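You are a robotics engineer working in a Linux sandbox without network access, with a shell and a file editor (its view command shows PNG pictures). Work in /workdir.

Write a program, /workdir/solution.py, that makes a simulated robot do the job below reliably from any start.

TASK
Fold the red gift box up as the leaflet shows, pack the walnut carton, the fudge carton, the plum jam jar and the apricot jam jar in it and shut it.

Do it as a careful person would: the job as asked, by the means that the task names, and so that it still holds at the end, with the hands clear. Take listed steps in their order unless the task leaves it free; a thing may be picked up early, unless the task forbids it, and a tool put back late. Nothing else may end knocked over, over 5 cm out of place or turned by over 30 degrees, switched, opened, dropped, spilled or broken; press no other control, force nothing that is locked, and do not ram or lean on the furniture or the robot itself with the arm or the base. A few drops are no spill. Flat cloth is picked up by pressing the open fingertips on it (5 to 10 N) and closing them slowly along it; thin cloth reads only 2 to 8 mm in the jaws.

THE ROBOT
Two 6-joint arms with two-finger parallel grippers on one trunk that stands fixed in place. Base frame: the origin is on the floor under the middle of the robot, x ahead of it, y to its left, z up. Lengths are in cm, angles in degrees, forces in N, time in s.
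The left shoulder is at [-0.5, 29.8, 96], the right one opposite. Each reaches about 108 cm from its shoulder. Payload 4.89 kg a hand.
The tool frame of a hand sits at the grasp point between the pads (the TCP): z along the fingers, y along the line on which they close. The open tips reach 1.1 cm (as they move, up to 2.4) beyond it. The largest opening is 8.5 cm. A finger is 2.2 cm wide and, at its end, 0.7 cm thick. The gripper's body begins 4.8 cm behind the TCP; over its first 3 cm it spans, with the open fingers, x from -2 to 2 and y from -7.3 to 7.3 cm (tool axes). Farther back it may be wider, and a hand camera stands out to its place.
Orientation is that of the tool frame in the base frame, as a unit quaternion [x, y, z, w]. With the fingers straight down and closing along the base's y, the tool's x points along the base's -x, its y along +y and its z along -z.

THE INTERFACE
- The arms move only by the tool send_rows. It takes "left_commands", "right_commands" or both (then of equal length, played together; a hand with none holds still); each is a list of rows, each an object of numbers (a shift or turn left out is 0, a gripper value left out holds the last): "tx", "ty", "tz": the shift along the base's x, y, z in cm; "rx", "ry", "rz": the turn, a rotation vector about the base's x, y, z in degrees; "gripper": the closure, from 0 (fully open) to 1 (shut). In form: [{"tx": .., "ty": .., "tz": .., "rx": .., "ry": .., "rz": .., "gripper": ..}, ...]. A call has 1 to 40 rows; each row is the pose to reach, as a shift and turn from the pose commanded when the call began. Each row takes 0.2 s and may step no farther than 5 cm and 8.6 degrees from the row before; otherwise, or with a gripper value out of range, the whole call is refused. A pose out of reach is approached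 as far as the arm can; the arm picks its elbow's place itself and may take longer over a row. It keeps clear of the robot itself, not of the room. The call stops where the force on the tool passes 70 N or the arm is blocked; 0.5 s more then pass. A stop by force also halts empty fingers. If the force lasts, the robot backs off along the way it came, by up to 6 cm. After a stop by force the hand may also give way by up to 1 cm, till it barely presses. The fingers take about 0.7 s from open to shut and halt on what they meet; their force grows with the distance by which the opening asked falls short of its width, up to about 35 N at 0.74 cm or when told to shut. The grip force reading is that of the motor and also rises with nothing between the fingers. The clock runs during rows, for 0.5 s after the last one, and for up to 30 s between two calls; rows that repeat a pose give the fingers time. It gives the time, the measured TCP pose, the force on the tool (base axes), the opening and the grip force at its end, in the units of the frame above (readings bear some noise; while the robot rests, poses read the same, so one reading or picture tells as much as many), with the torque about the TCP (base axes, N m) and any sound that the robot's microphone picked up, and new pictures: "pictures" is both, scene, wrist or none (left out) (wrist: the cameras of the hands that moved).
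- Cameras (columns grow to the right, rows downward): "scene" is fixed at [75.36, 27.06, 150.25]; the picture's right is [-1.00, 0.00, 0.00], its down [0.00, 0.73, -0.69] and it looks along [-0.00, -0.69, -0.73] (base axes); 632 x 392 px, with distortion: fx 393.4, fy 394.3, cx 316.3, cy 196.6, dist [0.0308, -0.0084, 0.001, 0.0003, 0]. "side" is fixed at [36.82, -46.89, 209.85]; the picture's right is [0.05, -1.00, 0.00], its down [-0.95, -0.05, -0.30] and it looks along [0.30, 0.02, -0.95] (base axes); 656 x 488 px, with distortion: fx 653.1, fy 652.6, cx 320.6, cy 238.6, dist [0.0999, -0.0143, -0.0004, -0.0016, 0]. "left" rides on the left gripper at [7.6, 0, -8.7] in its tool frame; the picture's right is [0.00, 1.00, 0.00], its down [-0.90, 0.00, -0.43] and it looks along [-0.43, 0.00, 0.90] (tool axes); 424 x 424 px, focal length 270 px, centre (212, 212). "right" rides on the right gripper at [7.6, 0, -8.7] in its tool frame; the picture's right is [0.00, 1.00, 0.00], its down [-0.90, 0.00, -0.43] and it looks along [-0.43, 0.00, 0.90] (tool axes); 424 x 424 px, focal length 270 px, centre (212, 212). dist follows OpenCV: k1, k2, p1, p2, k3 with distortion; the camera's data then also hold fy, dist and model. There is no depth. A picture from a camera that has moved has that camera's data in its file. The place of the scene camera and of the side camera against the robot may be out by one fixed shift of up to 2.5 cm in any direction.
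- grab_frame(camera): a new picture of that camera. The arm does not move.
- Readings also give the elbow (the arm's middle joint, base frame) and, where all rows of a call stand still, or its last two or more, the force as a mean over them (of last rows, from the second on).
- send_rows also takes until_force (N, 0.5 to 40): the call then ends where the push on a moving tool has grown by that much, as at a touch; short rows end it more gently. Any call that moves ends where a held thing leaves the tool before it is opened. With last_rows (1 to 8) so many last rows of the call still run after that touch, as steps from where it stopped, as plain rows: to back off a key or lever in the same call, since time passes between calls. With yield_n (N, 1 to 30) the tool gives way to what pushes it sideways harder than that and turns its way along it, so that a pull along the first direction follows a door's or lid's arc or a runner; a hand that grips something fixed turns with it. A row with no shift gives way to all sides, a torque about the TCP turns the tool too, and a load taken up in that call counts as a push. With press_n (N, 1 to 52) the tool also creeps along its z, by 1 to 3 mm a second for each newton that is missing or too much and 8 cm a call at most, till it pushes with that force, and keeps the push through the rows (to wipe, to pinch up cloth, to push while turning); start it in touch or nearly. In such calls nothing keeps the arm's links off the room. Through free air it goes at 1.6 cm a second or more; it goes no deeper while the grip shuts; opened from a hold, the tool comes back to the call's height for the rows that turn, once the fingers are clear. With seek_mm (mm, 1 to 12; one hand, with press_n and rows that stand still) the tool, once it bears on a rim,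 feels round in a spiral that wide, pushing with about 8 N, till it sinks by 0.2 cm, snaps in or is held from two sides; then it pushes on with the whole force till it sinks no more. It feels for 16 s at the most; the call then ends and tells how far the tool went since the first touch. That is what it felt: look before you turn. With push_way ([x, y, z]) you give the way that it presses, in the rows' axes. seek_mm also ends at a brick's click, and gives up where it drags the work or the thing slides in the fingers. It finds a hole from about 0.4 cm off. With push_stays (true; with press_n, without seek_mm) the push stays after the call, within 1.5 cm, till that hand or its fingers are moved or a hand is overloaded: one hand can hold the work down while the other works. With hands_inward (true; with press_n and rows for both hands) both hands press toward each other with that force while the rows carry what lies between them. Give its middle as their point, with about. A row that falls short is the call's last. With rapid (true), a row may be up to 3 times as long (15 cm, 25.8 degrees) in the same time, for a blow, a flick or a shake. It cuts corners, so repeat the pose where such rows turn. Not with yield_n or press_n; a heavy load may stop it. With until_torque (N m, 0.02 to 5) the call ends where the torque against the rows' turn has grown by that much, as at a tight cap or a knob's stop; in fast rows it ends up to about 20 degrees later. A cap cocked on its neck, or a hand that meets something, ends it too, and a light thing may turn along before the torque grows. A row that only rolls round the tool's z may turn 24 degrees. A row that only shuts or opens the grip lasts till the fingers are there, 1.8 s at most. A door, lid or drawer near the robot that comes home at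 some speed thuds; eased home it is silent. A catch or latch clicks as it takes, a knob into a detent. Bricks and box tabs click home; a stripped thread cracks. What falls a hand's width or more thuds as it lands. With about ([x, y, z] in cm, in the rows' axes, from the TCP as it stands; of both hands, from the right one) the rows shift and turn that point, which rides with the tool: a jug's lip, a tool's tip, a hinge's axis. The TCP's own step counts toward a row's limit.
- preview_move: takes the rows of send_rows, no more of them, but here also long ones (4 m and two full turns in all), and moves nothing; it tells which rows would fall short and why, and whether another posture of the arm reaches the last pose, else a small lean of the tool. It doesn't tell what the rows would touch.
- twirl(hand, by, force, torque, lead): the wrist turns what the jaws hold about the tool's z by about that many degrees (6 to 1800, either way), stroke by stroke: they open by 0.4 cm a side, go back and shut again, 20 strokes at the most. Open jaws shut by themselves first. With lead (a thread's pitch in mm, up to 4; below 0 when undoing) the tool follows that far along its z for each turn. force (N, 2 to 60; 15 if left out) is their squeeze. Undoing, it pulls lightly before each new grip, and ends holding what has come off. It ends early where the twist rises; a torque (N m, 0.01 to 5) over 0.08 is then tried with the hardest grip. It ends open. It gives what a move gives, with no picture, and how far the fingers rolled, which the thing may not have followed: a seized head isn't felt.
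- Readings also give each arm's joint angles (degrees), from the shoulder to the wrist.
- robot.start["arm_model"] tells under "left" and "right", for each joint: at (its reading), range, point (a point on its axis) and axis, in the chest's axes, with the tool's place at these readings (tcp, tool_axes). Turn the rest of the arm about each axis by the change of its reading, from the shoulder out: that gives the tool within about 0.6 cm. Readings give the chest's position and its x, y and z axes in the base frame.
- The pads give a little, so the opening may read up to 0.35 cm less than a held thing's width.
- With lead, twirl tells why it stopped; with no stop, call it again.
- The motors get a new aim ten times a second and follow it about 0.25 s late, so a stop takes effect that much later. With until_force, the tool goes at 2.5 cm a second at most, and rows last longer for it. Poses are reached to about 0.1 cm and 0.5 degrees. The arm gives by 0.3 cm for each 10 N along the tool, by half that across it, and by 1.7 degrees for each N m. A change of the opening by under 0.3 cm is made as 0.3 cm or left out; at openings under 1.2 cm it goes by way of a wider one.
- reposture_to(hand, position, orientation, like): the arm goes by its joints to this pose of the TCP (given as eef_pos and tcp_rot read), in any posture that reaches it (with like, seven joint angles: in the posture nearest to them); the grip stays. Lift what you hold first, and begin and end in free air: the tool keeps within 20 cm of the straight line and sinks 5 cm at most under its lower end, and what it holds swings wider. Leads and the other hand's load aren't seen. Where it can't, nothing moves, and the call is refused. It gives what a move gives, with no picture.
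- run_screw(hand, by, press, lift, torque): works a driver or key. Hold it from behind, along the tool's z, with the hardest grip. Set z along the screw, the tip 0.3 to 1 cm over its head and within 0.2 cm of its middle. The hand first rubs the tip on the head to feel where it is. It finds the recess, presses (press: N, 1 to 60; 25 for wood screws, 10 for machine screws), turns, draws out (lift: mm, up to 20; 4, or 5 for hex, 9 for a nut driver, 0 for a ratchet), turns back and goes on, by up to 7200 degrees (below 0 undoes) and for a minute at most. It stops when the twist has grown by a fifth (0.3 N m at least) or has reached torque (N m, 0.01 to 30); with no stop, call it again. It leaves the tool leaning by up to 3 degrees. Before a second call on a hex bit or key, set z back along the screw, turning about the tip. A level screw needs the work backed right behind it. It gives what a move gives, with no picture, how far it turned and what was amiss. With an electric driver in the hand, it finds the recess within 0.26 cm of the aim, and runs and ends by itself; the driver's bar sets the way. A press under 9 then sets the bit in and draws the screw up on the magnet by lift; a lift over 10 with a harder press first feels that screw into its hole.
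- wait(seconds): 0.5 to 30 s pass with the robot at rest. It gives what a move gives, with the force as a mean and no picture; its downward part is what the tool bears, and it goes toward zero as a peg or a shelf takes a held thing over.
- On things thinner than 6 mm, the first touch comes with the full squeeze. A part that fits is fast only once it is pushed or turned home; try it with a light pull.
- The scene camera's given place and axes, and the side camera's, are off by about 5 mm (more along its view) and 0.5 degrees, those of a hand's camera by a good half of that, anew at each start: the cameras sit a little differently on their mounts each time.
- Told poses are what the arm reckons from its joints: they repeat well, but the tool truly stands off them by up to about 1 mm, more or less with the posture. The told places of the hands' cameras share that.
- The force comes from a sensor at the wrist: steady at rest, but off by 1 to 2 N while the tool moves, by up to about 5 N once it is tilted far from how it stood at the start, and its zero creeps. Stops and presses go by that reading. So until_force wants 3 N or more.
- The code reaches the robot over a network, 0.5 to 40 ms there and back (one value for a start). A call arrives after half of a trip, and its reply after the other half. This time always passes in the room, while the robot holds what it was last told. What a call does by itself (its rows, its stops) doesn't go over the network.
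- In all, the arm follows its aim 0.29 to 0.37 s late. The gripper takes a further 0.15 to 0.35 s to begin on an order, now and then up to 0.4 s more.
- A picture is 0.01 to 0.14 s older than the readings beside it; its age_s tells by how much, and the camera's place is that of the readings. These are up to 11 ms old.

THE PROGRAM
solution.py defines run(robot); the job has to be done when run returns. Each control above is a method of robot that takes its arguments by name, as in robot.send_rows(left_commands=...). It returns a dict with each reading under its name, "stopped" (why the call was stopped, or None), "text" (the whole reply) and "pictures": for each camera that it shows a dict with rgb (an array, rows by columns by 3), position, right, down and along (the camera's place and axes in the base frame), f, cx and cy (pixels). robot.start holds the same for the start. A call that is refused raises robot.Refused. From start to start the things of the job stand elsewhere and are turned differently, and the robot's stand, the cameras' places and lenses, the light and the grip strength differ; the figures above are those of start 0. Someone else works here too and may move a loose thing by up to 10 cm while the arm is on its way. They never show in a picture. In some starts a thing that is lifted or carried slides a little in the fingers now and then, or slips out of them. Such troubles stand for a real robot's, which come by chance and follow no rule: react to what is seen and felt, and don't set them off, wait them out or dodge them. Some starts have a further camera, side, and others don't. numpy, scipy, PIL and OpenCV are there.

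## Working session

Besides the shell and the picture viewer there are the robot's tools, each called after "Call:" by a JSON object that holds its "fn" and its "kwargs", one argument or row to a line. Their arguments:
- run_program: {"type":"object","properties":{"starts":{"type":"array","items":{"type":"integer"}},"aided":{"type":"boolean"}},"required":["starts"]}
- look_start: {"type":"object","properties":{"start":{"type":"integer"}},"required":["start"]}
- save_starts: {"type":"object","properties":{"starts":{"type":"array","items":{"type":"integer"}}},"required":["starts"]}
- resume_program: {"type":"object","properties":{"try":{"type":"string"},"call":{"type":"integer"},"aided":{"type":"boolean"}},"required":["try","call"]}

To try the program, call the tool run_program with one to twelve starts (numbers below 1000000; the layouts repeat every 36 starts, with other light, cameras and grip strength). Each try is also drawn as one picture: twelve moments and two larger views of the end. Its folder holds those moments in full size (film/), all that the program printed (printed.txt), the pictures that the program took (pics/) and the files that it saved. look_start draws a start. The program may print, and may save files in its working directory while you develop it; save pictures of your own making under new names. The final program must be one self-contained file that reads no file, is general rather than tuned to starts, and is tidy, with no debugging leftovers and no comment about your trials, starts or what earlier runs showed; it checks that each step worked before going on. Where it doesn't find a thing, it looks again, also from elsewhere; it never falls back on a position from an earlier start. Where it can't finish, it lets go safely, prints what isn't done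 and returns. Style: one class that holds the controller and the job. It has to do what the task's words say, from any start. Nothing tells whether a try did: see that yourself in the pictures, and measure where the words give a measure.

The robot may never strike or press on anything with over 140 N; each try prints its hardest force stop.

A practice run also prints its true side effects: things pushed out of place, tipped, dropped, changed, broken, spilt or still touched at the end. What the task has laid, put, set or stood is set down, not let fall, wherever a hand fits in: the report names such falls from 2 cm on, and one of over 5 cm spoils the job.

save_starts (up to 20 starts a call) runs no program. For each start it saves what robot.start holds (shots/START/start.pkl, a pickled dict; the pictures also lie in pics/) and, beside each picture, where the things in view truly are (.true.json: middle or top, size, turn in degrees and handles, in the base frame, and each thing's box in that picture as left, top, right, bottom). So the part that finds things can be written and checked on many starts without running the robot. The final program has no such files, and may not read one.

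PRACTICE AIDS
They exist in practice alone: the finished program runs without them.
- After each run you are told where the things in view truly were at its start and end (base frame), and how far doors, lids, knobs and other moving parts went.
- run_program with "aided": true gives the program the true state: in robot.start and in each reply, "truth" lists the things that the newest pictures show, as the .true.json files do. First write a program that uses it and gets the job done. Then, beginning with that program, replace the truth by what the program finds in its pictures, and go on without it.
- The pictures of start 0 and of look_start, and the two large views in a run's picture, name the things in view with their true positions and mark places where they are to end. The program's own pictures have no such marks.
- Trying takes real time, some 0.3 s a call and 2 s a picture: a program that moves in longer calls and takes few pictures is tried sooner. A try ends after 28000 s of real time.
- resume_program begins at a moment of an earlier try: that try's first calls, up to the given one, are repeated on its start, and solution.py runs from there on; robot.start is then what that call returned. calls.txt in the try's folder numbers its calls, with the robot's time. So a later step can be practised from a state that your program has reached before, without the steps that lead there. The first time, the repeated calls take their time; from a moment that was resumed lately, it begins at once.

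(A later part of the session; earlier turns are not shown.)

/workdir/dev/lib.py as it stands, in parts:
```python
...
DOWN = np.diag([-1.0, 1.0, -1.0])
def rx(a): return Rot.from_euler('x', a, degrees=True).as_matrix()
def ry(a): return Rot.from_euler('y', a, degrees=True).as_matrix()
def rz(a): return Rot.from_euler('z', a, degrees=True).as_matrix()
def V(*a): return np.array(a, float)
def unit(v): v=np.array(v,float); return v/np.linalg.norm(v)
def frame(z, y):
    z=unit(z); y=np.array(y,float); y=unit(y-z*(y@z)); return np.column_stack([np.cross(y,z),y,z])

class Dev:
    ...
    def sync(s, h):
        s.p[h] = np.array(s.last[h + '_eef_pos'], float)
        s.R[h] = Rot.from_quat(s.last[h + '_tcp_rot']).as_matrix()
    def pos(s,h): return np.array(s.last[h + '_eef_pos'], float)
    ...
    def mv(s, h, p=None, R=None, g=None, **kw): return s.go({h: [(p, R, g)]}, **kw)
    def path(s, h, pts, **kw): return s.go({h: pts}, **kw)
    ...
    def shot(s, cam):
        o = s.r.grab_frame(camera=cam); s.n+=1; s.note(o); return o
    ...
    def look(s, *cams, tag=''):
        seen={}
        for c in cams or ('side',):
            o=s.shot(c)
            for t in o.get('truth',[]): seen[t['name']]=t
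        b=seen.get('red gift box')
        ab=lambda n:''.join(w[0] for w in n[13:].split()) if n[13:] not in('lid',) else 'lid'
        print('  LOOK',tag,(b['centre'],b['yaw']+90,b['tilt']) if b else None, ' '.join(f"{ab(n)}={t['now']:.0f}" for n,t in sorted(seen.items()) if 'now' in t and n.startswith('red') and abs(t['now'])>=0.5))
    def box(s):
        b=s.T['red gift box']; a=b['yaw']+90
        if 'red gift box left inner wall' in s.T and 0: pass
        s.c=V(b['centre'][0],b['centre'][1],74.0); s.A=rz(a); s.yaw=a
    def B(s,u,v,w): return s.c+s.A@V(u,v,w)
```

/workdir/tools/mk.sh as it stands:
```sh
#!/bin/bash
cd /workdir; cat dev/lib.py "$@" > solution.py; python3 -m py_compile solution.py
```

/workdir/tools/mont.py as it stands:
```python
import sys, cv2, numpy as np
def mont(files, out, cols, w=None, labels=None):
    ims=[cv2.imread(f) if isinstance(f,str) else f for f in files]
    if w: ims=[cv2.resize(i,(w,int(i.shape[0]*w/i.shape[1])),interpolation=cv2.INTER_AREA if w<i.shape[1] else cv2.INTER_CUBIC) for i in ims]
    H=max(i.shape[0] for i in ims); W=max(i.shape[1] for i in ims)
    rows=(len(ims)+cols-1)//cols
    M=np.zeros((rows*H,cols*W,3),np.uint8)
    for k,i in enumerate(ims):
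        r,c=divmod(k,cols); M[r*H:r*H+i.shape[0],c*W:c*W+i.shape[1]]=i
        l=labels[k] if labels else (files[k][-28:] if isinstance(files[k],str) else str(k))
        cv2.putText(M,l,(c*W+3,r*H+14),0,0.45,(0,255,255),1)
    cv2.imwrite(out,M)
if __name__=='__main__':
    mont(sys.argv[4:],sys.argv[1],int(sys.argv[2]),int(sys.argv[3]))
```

```bash
cd /workdir; python3 -c "import mujoco; print(mujoco.__version__)"
cat >> dev/lib.py <<'E'
    def aim(s,h,cam,target,**kw):
        al=unit(np.array(target,float)-cam); right=unit(np.cross(V(0,0,1),al)); down=np.cross(al,right)
        C=np.column_stack([V(0,1,0),V(-0.902,0,-0.431),V(-0.431,0,0.902)])
        R=np.column_stack([right,down,al])@C.T
        return s.mv(h,np.array(cam,float)-R@V(7.6,0,-8.7),R,quiet=True,**kw)
    def snap(s,cam,name):
        o=s.shot(cam); im=o['pictures'][cam]['rgb'][:,:,::-1]
        if cam in('left','right') and o['pictures'][cam]['down'][2]>0.2: im=im[::-1,::-1]
        s.k=getattr(s,'k',0)+1; cv2.imwrite(f's{s.k:02d}_{name}.png',im)
        seen={t['name']:t for t in o.get('truth',[])}; b=seen.get('red gift box')
        ab=lambda n:''.join(w[0] for w in n[13:].split()) if n[13:] not in('lid',) else 'lid'
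        print('  SNAP',s.k,name,(b['centre'],b['yaw']+90,b['tilt']) if b else None, ' '.join(f"{ab(n)}={t['now']:.0f}" for n,t in sorted(seen.items()) if 'now' in t and n.startswith('red') and abs(t['now'])>=0.5))
def ext(gap): return math.sqrt(5.7**2-(gap/2-0.55)**2)-3.25
def clo(gap): return float(np.interp(gap,[0,2.08,4.28,6.4,8.52],[1,.75,.5,.25,0]))
E
cat > dev/e6.py <<'E'
def run(robot):
    d = Dev(robot); d.box(); R='right'; L='left'
    d.aim(L,V(60,-14,84),d.B(-9,-6,2))
    v=-6
    H=d.B(-6.15,v,0); out=-d.A[:,0]; up=V(0,0,1)
    def pose(a,gap,tilt,lift=0):
        # finger A's inner tip corner at a from the hinge; tool leaning inward by tilt
        t=np.radians(tilt); y=out*np.cos(t)+up*np.sin(t); z=out*np.sin(t)-up*np.cos(t)
        Rm=frame(z,y if np.dot(y,V(-1,0,0))>0 else -y)
        A=H-out*a+up*(0.27+lift+0.47*max(0,np.sin(t)))
        return A+y*gap/2-z*ext(gap),Rm,clo(gap)
    p,Rm,g=pose(0.7,7.9,-2,3); d.path(R,[(p+V(0,0,8),Rm,g),(p,Rm,g),pose(0.7,7.9,-2,0.4)])
    d.path(R,[(None,None)]*8,press_n=15,push_way=[0,0,-1]); dz=d.pos(R)[2]-pose(0.7,7.9,-2)[0][2]; print('dz',dz)
    d.snap(L,'down')
    d.path(R,[pose(0.5,6.8,-2,dz)]*4); print(d.last['right_grasp_force']); d.snap(L,'squeeze')
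    for t in (10,25,45):
        d.path(R,[pose(0.4,6.6,t,dz)],step=0.5,turn=4); print(d.last['right_grasp_force']); d.snap(L,f't{t}')
    for gap,t in ((5.5,42),(4.5,35),(3,22),(1.5,10),(0,5)):
        d.path(R,[pose(0.15,gap,t,dz+0.1)],step=0.5,turn=4); print(d.last['right_grasp_force']); d.snap(L,f'g{gap}')
E
tools/mk.sh dev/e6.py
cat > tools/sn.sh <<'E'
#!/bin/bash
# montage of the snaps of the newest (or given) run
cd /workdir; r=${3:-$(ls -d runs/* | tail -1)}; python3 tools/mont.py view/a.png ${1:-4} ${2:-424} $(find $r -name 's[0-9][0-9]_*.png' | sort)
E
chmod +x tools/sn.sh
```

```text
3.10.0
```

Call:
{"fn": "run_program", "kwargs": {
  "starts": [0],
  "aided": true
}}

```text
start 0: the program ran to its end; ended at 25 s after 22 calls; force stops 0; side effects: gift front is still touched; picture: runs/011_start0/film.png
truly, at the start (base frame, cm): red gift box middle [74.7, -34.1, 74.1], turned -83.0 degrees; walnut carton middle [88.1, -9.5, 75.1], turned -63.0 degrees; red gift box inside top [75.1, -34.0, 74.3], turned -83.0 degrees; fudge carton middle [88.9, -53.5, 75.1], turned -94.0 degrees; plum jam jar middle [70.1, -4.7, 76.0], turned -65.0 degrees; apricot jam jar middle [82.2, -64.0, 76.0], turned -72.0 degrees; jar lid middle [72.5, 12.0, 75.3], turned 0.0 degrees; red gift box right front ear middle [67.0, -47.4, 74.1], turned to -0.0 degrees (shut 90.0, open 0.0); red gift box left inner wall middle [72.0, -13.9, 74.1], turned to 0.0 degrees (shut 90.0, open 0.0); red gift box left wall top middle [72.5, -17.4, 74.1], turned to 0.0 degrees (shut 90.0, open 0.0); red gift box left front ear middle [63.8, -23.1, 74.1], turned to -0.0 degrees (shut 90.0, open 0.0); red gift box front wall middle [65.3, -35.3, 74.1], turned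 to 0.0 degrees (shut 90.0, open 0.0); red gift box right wall top middle [76.9, -50.7, 74.1], turned to 0.0 degrees (shut 90.0, open 0.0); red gift box right outer wall middle [76.4, -47.1, 74.1], turned to 0.0 degrees (shut 90.0, open 0.0); red gift box right inner wall middle [77.3, -54.3, 74.1], turned to 0.0 degrees (shut 90.0, open 0.0); red gift box left outer wall middle [73.0, -21.0, 74.1], turned to 0.0 degrees (shut 90.0, open 0.0)
truly, at the end (base frame, cm): red gift box middle [75.3, -34.0, 74.2], turned -82.0 degrees; walnut carton middle [88.1, -9.5, 75.1], turned -63.0 degrees; red gift box inside top [75.7, -34.0, 74.3], turned -82.0 degrees; fudge carton middle [88.9, -53.5, 75.1], turned -94.0 degrees; plum jam jar middle [70.1, -4.7, 76.0], turned -65.0 degrees; apricot jam jar middle [82.2, -64.0, 76.0], turned -72.0 degrees; red gift box front wall middle [66.0, -35.3, 74.2], turned to 0.0 degrees (shut 90.0, open 0.0); red gift box right front ear middle [67.8, -47.4, 74.2], turned to 0.0 degrees (shut 90.0, open 0.0); red gift box right outer wall middle [77.1, -47.1, 74.2], turned to 0.1 degrees (shut 90.0, open 0.0); red gift box left front ear middle [64.5, -23.2, 74.2], turned to 0.2 degrees (shut 90.0, open 0.0); red gift box right wall top middle [77.6, -50.7, 74.2], turned to -0.1 degrees (shut 90.0, open 0.0); red gift box left outer wall middle [73.6, -21.0, 74.2], turned to 0.0 degrees (shut 90.0, open 0.0); red gift box right inner wall middle [78.1, -54.2, 74.2], turned to -0.0 degrees (shut 90.0, open 0.0); red gift box left wall top middle [73.1, -17.4, 74.2], turned to -0.0 degrees (shut 90.0, open 0.0); red gift box back wall middle [84.7, -32.7, 74.2], turned to -0.0 degrees (shut 90.0, open 0.0); red gift box right back ear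 middle [86.2, -44.9, 74.2], turned to 0.0 degrees (shut 90.0, open 0.0)
truly, parts that move: red gift box right front ear turns from 90 (shut) to 0 (open) degrees: -0 at the start, -0 to -0 on the way, 0 at the end; red gift box left inner wall turns from 90 (shut) to 0 (open) degrees: 0 at the start, 0 to 0 on the way, -0 at the end; red gift box left wall top turns from 90 (shut) to 0 (open) degrees: 0 at the start, 0 to 0 on the way, -0 at the end; red gift box left front ear turns from 90 (shut) to 0 (open) degrees: -0 at the start, -0 to 0.2 on the way, 0.2 at the end; red gift box front wall turns from 90 (shut) to 0 (open) degrees: 0 at the start, 0 to 0.1 on the way, 0 at the end; red gift box right wall top turns from 90 (shut) to 0 (open) degrees: 0 at the start, -0.1 to 0 on the way, -0.1 at the end; red gift box right outer wall turns from 90 (shut) to 0 (open) degrees: 0 at the start, 0 to 0.4 on the way, 0.1 at the end; red gift box right inner wall turns from 90 (shut) to 0 (open) degrees: 0 at the start, 0 to 0 on the way, -0 at the end
#2 t=7.0 r: p=[ 66.06 -41.22  75.89] err=[ 0.   -0.01  0.03] F=[-0.4 -0.1  0.2] gap=7.92  
#3 t=9.3 r: p=[ 66.12 -41.21  75.39] err=[0. 0. 0.] F=[-3.  1. 16.] gap=8.16  
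dz -0.06627156891505592
  SNAP 1 down ([74.7, -34.1, 74.1], 8.0, 0) 
#5 t=10.9 r: p=[ 66.33 -41.24  75.77] err=[-0.06 -0.07 -0.  ] F=[-3.9  0.8 16.2] gap=7.04  
9.8
  SNAP 2 squeeze ([74.7, -34.1, 74.2], 8.0, 0) 
#7 t=12.7 r: p=[ 66.86 -41.16  76.35] err=[0. 0. 0.] F=[-0.7  0.1  3.4] gap=6.72 STOP:stopped in row 3 (right hand): the held thing left the tool; the commanded  
0.2
  SNAP 3 t10 ([75.1, -34.0, 74.2], 8.0, 0) 
#9 t=14.4 r: p=[ 67.52 -41.08  77.37] err=[ 0.03 -0.05 -0.01] F=[-1.  -1.9  1.5] gap=6.68  
0.1
  SNAP 4 t25 ([75.2, -34.0, 74.2], 8.0, 0) 
#11 t=16.2 r: p=[ 68.77 -40.94  78.1 ] err=[ 0.14 -0.05 -0.  ] F=[ 0.9 -2.   3.5] gap=6.68  
0.4
  SNAP 5 t45 ([75.1, -34.1, 74.1], 8.0, 0) 
#13 t=17.8 r: p=[ 68.78 -40.86  77.94] err=[-0.    0.01 -0.01] F=[-1.5 -3.   1.5] gap=5.48  
0.1
  SNAP 6 g5.5 ([75.2, -34.0, 74.2], 8.0, 0) 
#15 t=20.6 r: p=[ 68.96 -40.86  77.61] err=[ 0.07 -0.   -0.05] F=[-0.1 -2.   3.9] gap=4.48  
0.1
  SNAP 7 g4.5 ([75.2, -34.0, 74.2], 8.0, 0) 
#17 t=22.1 r: p=[ 69.   -40.84  77.19] err=[ 0.02  0.01 -0.05] F=[-1.2 -0.4  2.3] gap=3.0  
0.2
  SNAP 8 g3 ([75.3, -34.0, 74.2], 8.0, 0) 
#19 t=23.5 r: p=[ 69.2  -40.87  76.88] err=[ 0.04 -0.05 -0.04] F=[-0.7 -0.5  2.2] gap=1.48  
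0.0
  SNAP 9 g1.5 ([75.2, -34.1, 74.2], 8.0, 0) 
#21 t=24.6 r: p=[ 69.7  -40.77  76.74] err=[ 0.01 -0.01 -0.02] F=[-1.2 -0.2  2.1] gap=0.0  
27.3
  SNAP 10 g0 ([75.3, -34.0, 74.2], 8.0, 0)
```

```bash
cd /workdir; ls runs/011_start0; python3 tools/mont.py view/a.png 3 560 $(find runs/011_start0 -name 's0[1235]_*.png' | sort) runs/011_start0/film/05*.png runs/011_start0/film/08*.png
```

```text
calls.txt
film
film.png
pics
printed.txt
s01_down.png
s02_squeeze.png
s03_t10.png
s04_t25.png
s05_t45.png
s06_g5.5.png
s07_g4.5.png
s08_g3.png
s09_g1.5.png
s10_g0.png
solution.py
```

View /workdir/view/a.png

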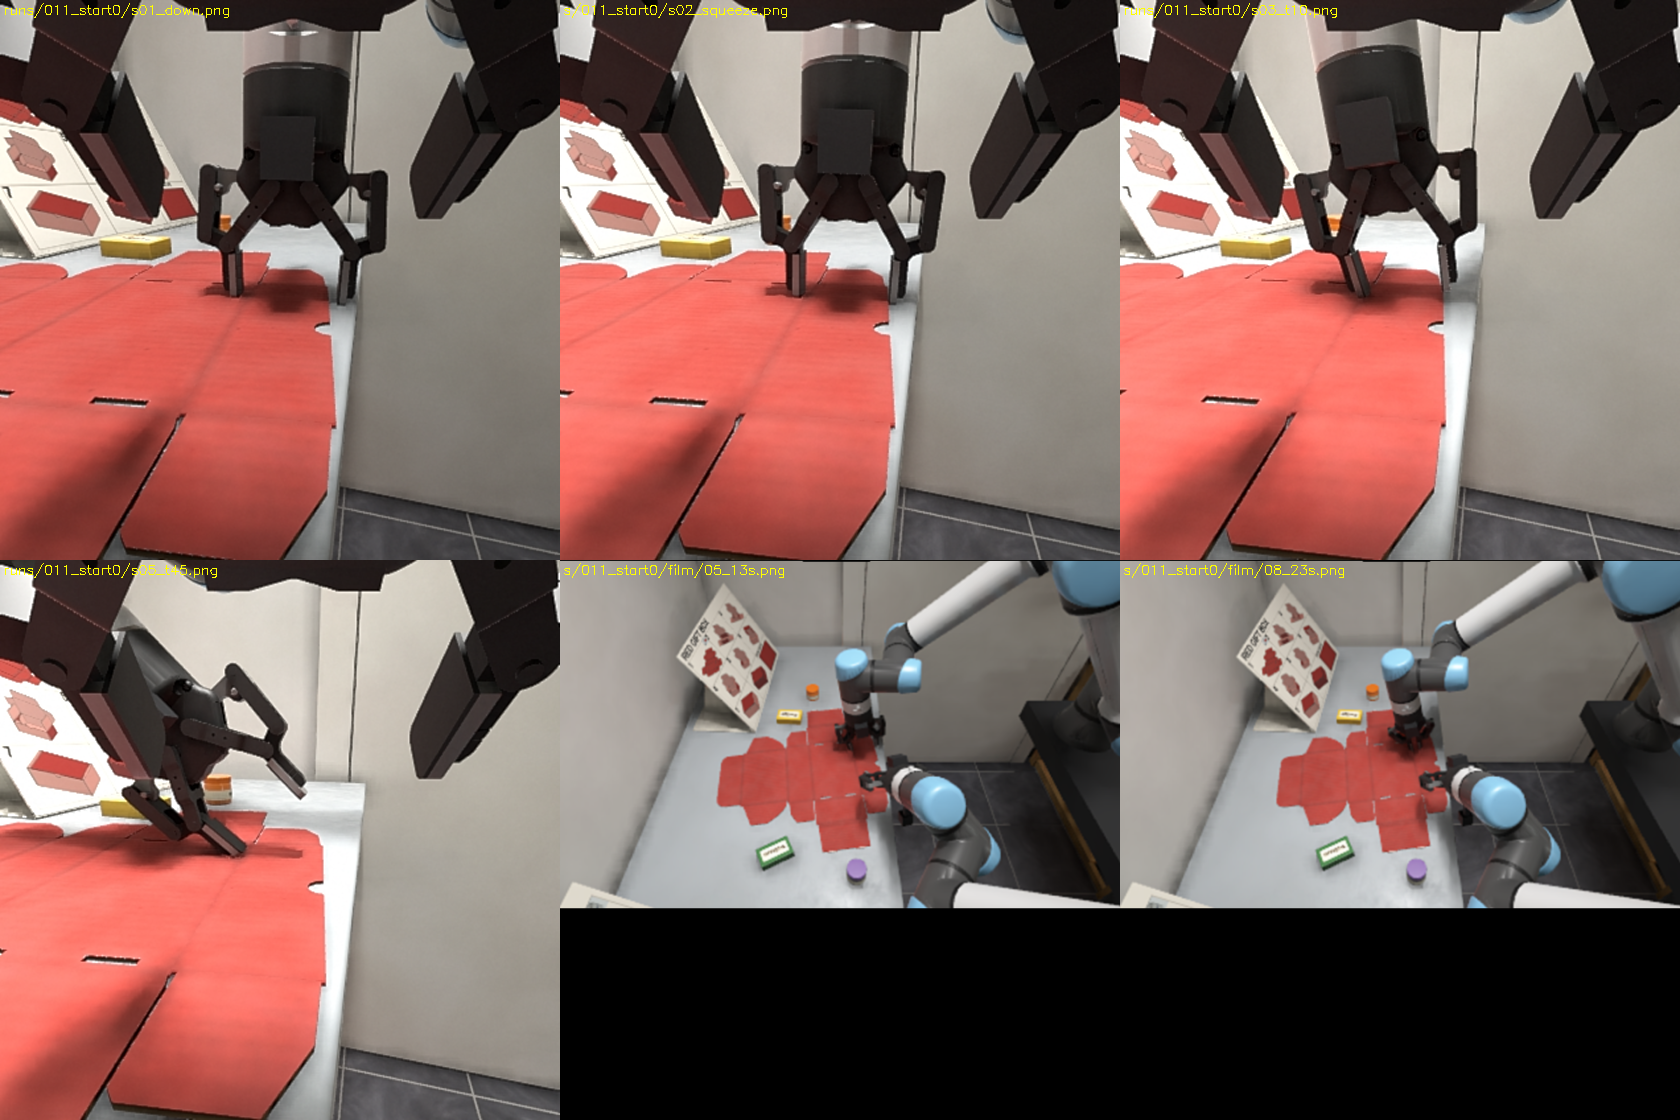

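```bash
cd /workdir
cat > dev/e7.py <<'E'
def run(robot):
    d = Dev(robot); d.box(); R='right'; L='left'
    Z=[0,0,-1]
    # friction on table
    d.path(R,[(V(68,-62,85),DOWN,1.0),(V(68,-62,76.8),DOWN)],quiet=True)
    d.path(R,[(None,None)]*8,press_n=20,push_way=Z,quiet=True)
    d.mv(R,d.p[R]+V(0,-3,0),step=0.3,press_n=20,push_way=Z)
    d.mv(R,d.p[R]+V(0,0,8),quiet=True); d.sync(R)
    # drag blank
    d.path(R,[(d.B(0,0,10),d.A@DOWN,0.1),(d.B(0,0,2),d.A@DOWN)],quiet=True)
    d.path(R,[(None,None)]*8,press_n=20,push_way=Z,quiet=True)
    d.mv(R,d.p[R]+V(-3,3,0),rz(-7)@d.R[R],step=0.3,press_n=20,push_way=Z)
    d.mv(R,d.p[R]+V(0,0,8),quiet=True); d.sync(R); d.look('side'); d.box()
    RL=d.A@rx(-45)@rz(90)@DOWN
    t=d.B(0,3,0.3)
    d.path(R,[(d.B(0,-25,12),d.A@rz(90)@DOWN,1.0)],quiet=True)
    d.path(L,[(V(62,-10,95),rz(-60)@ry(-45)@DOWN,0.3),(t-2*RL[:,2]+V(0,0,5),RL),(t-2*RL[:,2]+V(0,0,1.2),RL)],quiet=True)
    d.path(L,[(None,None)]*8,press_n=35,push_way=Z,push_stays=True)
    out=-d.A[:,1]; Rr=d.A@rz(90)@DOWN
    P=lambda r,w: d.c+out*r+V(0,0,w)
    d.path(R,[(P(25.3,2.45),Rr),(P(24.8,2.45),Rr)],quiet=True)
    d.path(R,[(None,None)]*8,press_n=12,push_way=[float(x) for x in -out])
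    print('contact',(d.pos(R)-d.c)@out-1.1)
    p0=d.p[R].copy(); r=6.6
    arc=lambda a: p0-out*r*(1-np.cos(np.radians(a)))+V(0,0,r*np.sin(np.radians(a)))
    for aa in ([4,10,17,24,31,38,45],[55,65,75,85],[95,105,115]):
        d.path(R,[(arc(a),None) for a in aa]); d.look('side','right')
    d.mv(R,d.p[R]+V(0,0,3)+out*3); d.look('side','right')
    d.mv(R,P(24,16)); d.look('side','right')
E
sed -i 's/rx(-45)@rz(90)@DOWN/rx(-45)@rz(-90)@DOWN/' dev/e7.py
tools/mk.sh dev/e7.py
```

```text
(no output)
```

Call:
{"fn": "run_program", "kwargs": {
  "starts": [0],
  "aided": true
}}

```text
start 0: the program ran to its end; ended at 41 s after 29 calls; force stops 0; side effects: gift is still touched; picture: runs/012_start0/film.png
truly, at the start (base frame, cm): red gift box middle [74.7, -34.1, 74.1], turned -83.0 degrees; walnut carton middle [88.1, -9.5, 75.1], turned -63.0 degrees; red gift box inside top [75.1, -34.0, 74.3], turned -83.0 degrees; fudge carton middle [88.9, -53.5, 75.1], turned -94.0 degrees; plum jam jar middle [70.1, -4.7, 76.0], turned -65.0 degrees; apricot jam jar middle [82.2, -64.0, 76.0], turned -72.0 degrees; jar lid middle [72.5, 12.0, 75.3], turned 0.0 degrees; red gift box right front ear middle [67.0, -47.4, 74.1], turned to -0.0 degrees (shut 90.0, open 0.0); red gift box left inner wall middle [72.0, -13.9, 74.1], turned to 0.0 degrees (shut 90.0, open 0.0); red gift box left wall top middle [72.5, -17.4, 74.1], turned to 0.0 degrees (shut 90.0, open 0.0); red gift box left front ear middle [63.8, -23.1, 74.1], turned to -0.0 degrees (shut 90.0, open 0.0); red gift box front wall middle [65.3, -35.3, 74.1], turned to 0.0 degrees (shut 90.0, open 0.0); red gift box right wall top middle [76.9, -50.7, 74.1], turned to 0.0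 degrees (shut 90.0, open 0.0); red gift box right outer wall middle [76.4, -47.1, 74.1], turned to 0.0 degrees (shut 90.0, open 0.0); red gift box right inner wall middle [77.3, -54.3, 74.1], turned to 0.0 degrees (shut 90.0, open 0.0); red gift box left outer wall middle [73.0, -21.0, 74.1], turned to 0.0 degrees (shut 90.0, open 0.0)
truly, at the end (base frame, cm): red gift box middle [72.7, -32.4, 74.1], turned -85.0 degrees; walnut carton middle [88.1, -9.5, 75.1], turned -63.0 degrees; red gift box inside top [73.1, -32.3, 74.3], turned -85.0 degrees; fudge carton middle [88.9, -53.5, 75.1], turned -94.0 degrees; plum jam jar middle [70.1, -4.7, 76.0], turned -65.0 degrees; apricot jam jar middle [82.2, -64.0, 76.0], turned -72.0 degrees; red gift box left outer wall middle [71.5, -19.3, 74.2], turned to 0.1 degrees (shut 90.0, open 0.0); red gift box back wall middle [82.2, -31.5, 74.1], turned to 0.0 degrees (shut 90.0, open 0.0); red gift box front wall middle [63.4, -33.2, 74.2], turned to 0.3 degrees (shut 90.0, open 0.0); red gift box left back ear middle [80.9, -19.3, 74.2], turned to 0.3 degrees (shut 90.0, open 0.0); red gift box left front ear middle [62.3, -21.0, 74.2], turned to 0.3 degrees (shut 90.0, open 0.0); red gift box left wall top middle [71.2, -15.6, 74.2], turned to 0.0 degrees (shut 90.0, open 0.0); red gift box right inner wall middle [74.6, -52.1, 75.9], turned to 34.1 degrees (shut 90.0, open 0.0); red gift box left inner wall middle [70.9, -12.1, 74.2], turned to 0.0 degrees (shut 90.0, open 0.0); red gift box right wall top middle [74.3, -49.1, 74.2], turned to -0.7 degrees (shut 90.0, open 0.0); red gift box right outer wall middle [73.9, -45.5, 74.2], turned to 0.1 degrees (shut 90.0, open 0.0)
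truly, parts that move: red gift box right front ear turns from 90 (shut) to 0 (open) degrees: -0 at the start, -0 to 0.3 on the way, 0.3 at the end; red gift box left inner wall turns from 90 (shut) to 0 (open) degrees: 0 at the start, 0 to 0 on the way, 0 at the end; red gift box left wall top turns from 90 (shut) to 0 (open) degrees: 0 at the start, 0 to 0 on the way, 0 at the end; red gift box left front ear turns from 90 (shut) to 0 (open) degrees: -0 at the start, -0 to 0.3 on the way, 0.3 at the end; red gift box front wall turns from 90 (shut) to 0 (open) degrees: 0 at the start, 0 to 0.3 on the way, 0.3 at the end; red gift box right wall top turns from 90 (shut) to 0 (open) degrees: 0 at the start, -0.7 to 13.5 on the way, -0.7 at the end; red gift box right outer wall turns from 90 (shut) to 0 (open) degrees: 0 at the start, 0 to 0.6 on the way, 0.1 at the end; red gift box right inner wall turns from 90 (shut) to 0 (open) degrees: 0 at the start, 0 to 35 on the way, 34.1 at the end
#3 t=7.7 r: p=[ 68.12 -64.67  76.42] err=[0. 0. 0.] F=[ 0.6 10.7 19.8] gap=0.0  
#7 t=17.6 r: p=[ 71.95 -31.15  74.83] err=[0. 0. 0.] F=[ 3.8 -2.  11.4] gap=8.08  
  LOOK  ([72.7, -32.4, 74.2], 5.0, 0) 
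#12 t=28.4 l: p=[ 72.38 -28.01  76.28] err=[0. 0. 0.] F=[-4.5  4.3 34.2] gap=6.2  
#14 t=33.1 r: p=[ 74.79 -56.86  76.58] err=[0. 0. 0.] F=[  1.9 -10.2   0.2] gap=0.0  
contact 23.449077817666705
#15 t=35.2 r: p=[ 74.58 -54.79  81.41] err=[-0.04  0.14  0.16] F=[-1.  -8.4  5.6] gap=0.0  
  LOOK  ([72.7, -32.4, 74.1], 5.0, 0) riw=35 rwt=13
#18 t=36.8 r: p=[ 74.28 -50.37  83.06] err=[ 0.02  0.49 -0.09] F=[ 0.4 -0.5 -0.1] gap=0.0  
  LOOK  ([72.7, -32.4, 74.1], 5.0, 0) riw=34 rwt=-1
#21 t=38.2 r: p=[ 73.97 -47.09  82.48] err=[-0.    0.42 -0.08] F=[ 0.3 -0.3  0. ] gap=0.0  
  LOOK  ([72.7, -32.4, 74.1], 5.0, 0) riw=34 rwt=-1
#24 t=39.4 r: p=[ 74.2  -49.98  85.48] err=[-0.03  0.52 -0.08] F=[-0.5  0.3 -0.3] gap=0.0  
  LOOK  ([72.7, -32.4, 74.1], 5.0, 0) riw=34 rwt=-1
#27 t=40.6 r: p=[ 74.74 -55.83  89.92] err=[-0.05  0.48 -0.08] F=[ 0.1  0.5 -0.1] gap=0.0  
  LOOK  ([72.7, -32.4, 74.1], 5.0, 0) riw=34 rwt=-1
```

```bash
cd /workdir && ls -la . dev tools runs && cat dev/lib.py
```

```text
.:
total 52
drwxr-xr-x 10 agent agent 4096 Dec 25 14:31 .
drwxr-xr-x 22 root  root  4096 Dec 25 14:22 ..
drwxr-xr-x  2 agent agent 4096 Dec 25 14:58 __pycache__
drwxr-xr-x  2 agent agent 4096 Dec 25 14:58 dev
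drwxr-xr-x  2 agent agent 4096 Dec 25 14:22 pics
drwxr-xr-x 12 agent agent 4096 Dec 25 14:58 runs
drwxr-xr-x 38 agent agent 4096 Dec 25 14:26 shots
-rw-r--r--  1 agent agent 7703 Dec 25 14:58 solution.py
drwxr-xr-x  3 agent agent 4096 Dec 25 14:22 start0
drwxr-xr-x  2 agent agent 4096 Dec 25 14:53 tools
drwxr-xr-x  2 agent agent 4096 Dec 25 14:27 view

dev:
total 44
drwxr-xr-x  2 agent agent 4096 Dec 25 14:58 .
drwxr-xr-x 10 agent agent 4096 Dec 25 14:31 ..
-rw-r--r--  1 agent agent  986 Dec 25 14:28 e1.py
-rw-r--r--  1 agent agent  793 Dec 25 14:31 e2.py
-rw-r--r--  1 agent agent 1635 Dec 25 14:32 e3.py
-rw-r--r--  1 agent agent 1345 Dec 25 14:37 e4.py
-rw-r--r--  1 agent agent  987 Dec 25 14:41 e5.py
-rw-r--r--  1 agent agent 1160 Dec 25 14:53 e6.py
-rw-r--r--  1 agent agent 1566 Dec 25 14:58 e7.py
-rw-r--r--  1 agent agent 6137 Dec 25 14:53 lib.py

runs:
total 48
drwxr-xr-x 12 agent agent 4096 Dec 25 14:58 .
drwxr-xr-x 10 agent agent 4096 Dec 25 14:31 ..
drwxr-xr-x  4 agent agent 4096 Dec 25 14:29 003_start0
drwxr-xr-x  4 agent agent 4096 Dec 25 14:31 004_start0
drwxr-xr-x  4 agent agent 4096 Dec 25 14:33 005_start0
drwxr-xr-x  4 agent agent 4096 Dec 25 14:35 006_start0
drwxr-xr-x  4 agent agent 4096 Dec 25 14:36 007_start0
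drwxr-xr-x  4 agent agent 4096 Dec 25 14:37 008_start0
drwxr-xr-x  4 agent agent 4096 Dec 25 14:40 009_start0
drwxr-xr-x  4 agent agent 4096 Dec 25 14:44 010_start0
drwxr-xr-x  4 agent agent 4096 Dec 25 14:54 011_start0
drwxr-xr-x  4 agent agent 4096 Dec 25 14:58 012_start0

tools:
total 36
drwxr-xr-x  2 agent agent 4096 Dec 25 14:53 .
drwxr-xr-x 10 agent agent 4096 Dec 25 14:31 ..
-rw-r--r--  1 agent agent 1031 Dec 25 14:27 geo.py
-rw-r--r--  1 agent agent 1934 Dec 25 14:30 kin.py
-rwxr-xr-x  1 agent agent   94 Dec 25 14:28 mk.sh
-rw-r--r--  1 agent agent  802 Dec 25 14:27 mont.py
-rw-r--r--  1 agent agent 1594 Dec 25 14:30 rect.py
-rwxr-xr-x  1 agent agent  207 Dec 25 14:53 sn.sh
-rw-r--r--  1 agent agent  513 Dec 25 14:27 summ.py
import math, time, json, pickle
import numpy as np
import cv2
from scipy.spatial.transform import Rotation as Rot
np.set_printoptions(suppress=True, precision=2, linewidth=200)
DOWN = np.diag([-1.0, 1.0, -1.0])
def rx(a): return Rot.from_euler('x', a, degrees=True).as_matrix()
def ry(a): return Rot.from_euler('y', a, degrees=True).as_matrix()
def rz(a): return Rot.from_euler('z', a, degrees=True).as_matrix()
def V(*a): return np.array(a, float)
def unit(v): v=np.array(v,float); return v/np.linalg.norm(v)
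def frame(z, y):
    z=unit(z); y=np.array(y,float); y=unit(y-z*(y@z)); return np.column_stack([np.cross(y,z),y,z])

class Dev:
    def __init__(s, robot):
        s.r = robot; s.last = robot.start; s.p = {}; s.R = {}; s.g = {}; s.n=0; s.T={}
        for h in ('left', 'right'):
            s.sync(h); s.g[h] = None
        s.note(robot.start)
    def note(s, o):
        for t in o.get('truth', []) or []:
            if isinstance(t, dict): s.T[t['name']] = t
    def sync(s, h):
        s.p[h] = np.array(s.last[h + '_eef_pos'], float)
        s.R[h] = Rot.from_quat(s.last[h + '_tcp_rot']).as_matrix()
    def pos(s,h): return np.array(s.last[h + '_eef_pos'], float)
    def rot(s,h): return Rot.from_quat(s.last[h + '_tcp_rot']).as_matrix()
    def F(s,h): return np.array(s.last[h + '_contact_force'], float)
    def expand(s, ways, step, turn):
        """ways: {hand: [(p,R,g),...]} of equal length"""
        out = {h: [] for h in ways}
        cur = {h: (s.p[h], s.R[h]) for h in ways}
        N = len(next(iter(ways.values())))
        for k in range(N):
            n = 1; seg = {}
            for h in ways:
                w = ways[h][k]
                p = cur[h][0] if w[0] is None else np.array(w[0], float)
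                R = cur[h][1] if w[1] is None else w[1]
                g = w[2] if len(w) > 2 else None
                rv = Rot.from_matrix(R @ cur[h][1].T).as_rotvec()
                n = max(n, math.ceil(np.linalg.norm(p - cur[h][0]) / step - 1e-6), math.ceil(np.degrees(np.linalg.norm(rv)) / turn - 1e-6))
                seg[h] = (p, R, g, rv)
            for h in ways:
                p, R, g, rv = seg[h]
                for i in range(1, n + 1):
                    out[h].append((cur[h][0] + (p - cur[h][0]) * i / n, Rot.from_rotvec(rv * i / n).as_matrix() @ cur[h][1], g))
                cur[h] = (p, R)
        return out
    def rows(s,h,poses):
        rows=[]
        for p, R, g in poses:
            d = p - s.p[h]; rv = Rot.from_matrix(R @ s.R[h].T).as_rotvec(degrees=True)
            row = dict(tx=float(d[0]), ty=float(d[1]), tz=float(d[2]), rx=float(rv[0]), ry=float(rv[1]), rz=float(rv[2]))
            if g is not None: row['gripper'] = float(g)
            rows.append(row)
        return rows
    def go(s, ways, step=4.0, turn=8.0, pictures=None, quiet=False, **kw):
        ex = s.expand(ways, step, turn)
        N = len(next(iter(ex.values())))
        for a in range(0, N, 36):
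            args = dict(kw)
            for h in ex: args[h + '_commands'] = s.rows(h, ex[h][a:a+36])
            if pictures and a + 36 >= N: args['pictures'] = pictures
            o = s.r.send_rows(**args); s.last = o; s.n+=1; s.note(o)
            for h in ex:
                p, R, g = ex[h][min(a + 35, N - 1)]
                s.p[h], s.R[h] = p, R
            if o['stopped'] or any(k in kw for k in ('press_n','yield_n')):
                for h in ex: s.sync(h)
            if not quiet:
                print(f"#{s.n} t={o['time']:.1f}", *[f"{h[0]}: p={s.pos(h)} err={s.pos(h)-s.p[h]} F={s.F(h)} gap={o[h+'_finger_gap']}" for h in ex], ('STOP:'+o['stopped'][:75]) if o['stopped'] else '', s.extra(o))
            if o['stopped']: break
        return o
    def extra(s,o):
        return ' | '.join(l for l in o['text'].split('\n') if not l.startswith(('time','left_','right_','chest','left joints','right joints','stopped')))[:300]
    def mv(s, h, p=None, R=None, g=None, **kw): return s.go({h: [(p, R, g)]}, **kw)
    def path(s, h, pts, **kw): return s.go({h: pts}, **kw)
    def grip(s,h,g,**kw): return s.go({h:[(None,None,g)]},**kw)
    def shot(s, cam):
        o = s.r.grab_frame(camera=cam); s.n+=1; s.note(o); return o
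    def angles(s):
        return {n[13:]: t['now'] for n, t in s.T.items() if 'now' in t}
    def look(s, *cams, tag=''):
        seen={}
        for c in cams or ('side',):
            o=s.shot(c)
            for t in o.get('truth',[]): seen[t['name']]=t
        b=seen.get('red gift box')
        ab=lambda n:''.join(w[0] for w in n[13:].split()) if n[13:] not in('lid',) else 'lid'
        print('  LOOK',tag,(b['centre'],b['yaw']+90,b['tilt']) if b else None, ' '.join(f"{ab(n)}={t['now']:.0f}" for n,t in sorted(seen.items()) if 'now' in t and n.startswith('red') and abs(t['now'])>=0.5))
    def box(s):
        b=s.T['red gift box']; a=b['yaw']+90
        if 'red gift box left inner wall' in s.T and 0: pass
        s.c=V(b['centre'][0],b['centre'][1],74.0); s.A=rz(a); s.yaw=a
    def B(s,u,v,w): return s.c+s.A@V(u,v,w)
    def aim(s,h,cam,target,**kw):
        al=unit(np.array(target,float)-cam); right=unit(np.cross(V(0,0,1),al)); down=np.cross(al,right)
        C=np.column_stack([V(0,1,0),V(-0.902,0,-0.431),V(-0.431,0,0.902)])
        R=np.column_stack([right,down,al])@C.T
        return s.mv(h,np.array(cam,float)-R@V(7.6,0,-8.7),R,quiet=True,**kw)
    def snap(s,cam,name):
        o=s.shot(cam); im=o['pictures'][cam]['rgb'][:,:,::-1]
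        if cam in('left','right') and o['pictures'][cam]['down'][2]>0.2: im=im[::-1,::-1]
        s.k=getattr(s,'k',0)+1; cv2.imwrite(f's{s.k:02d}_{name}.png',im)
        seen={t['name']:t for t in o.get('truth',[])}; b=seen.get('red gift box')
        ab=lambda n:''.join(w[0] for w in n[13:].split()) if n[13:] not in('lid',) else 'lid'
        print('  SNAP',s.k,name,(b['centre'],b['yaw']+90,b['tilt']) if b else None, ' '.join(f"{ab(n)}={t['now']:.0f}" for n,t in sorted(seen.items()) if 'now' in t and n.startswith('red') and abs(t['now'])>=0.5))
def ext(gap): return math.sqrt(5.7**2-(gap/2-0.55)**2)-3.25
def clo(gap): return float(np.interp(gap,[0,2.08,4.28,6.4,8.52],[1,.75,.5,.25,0]))
```

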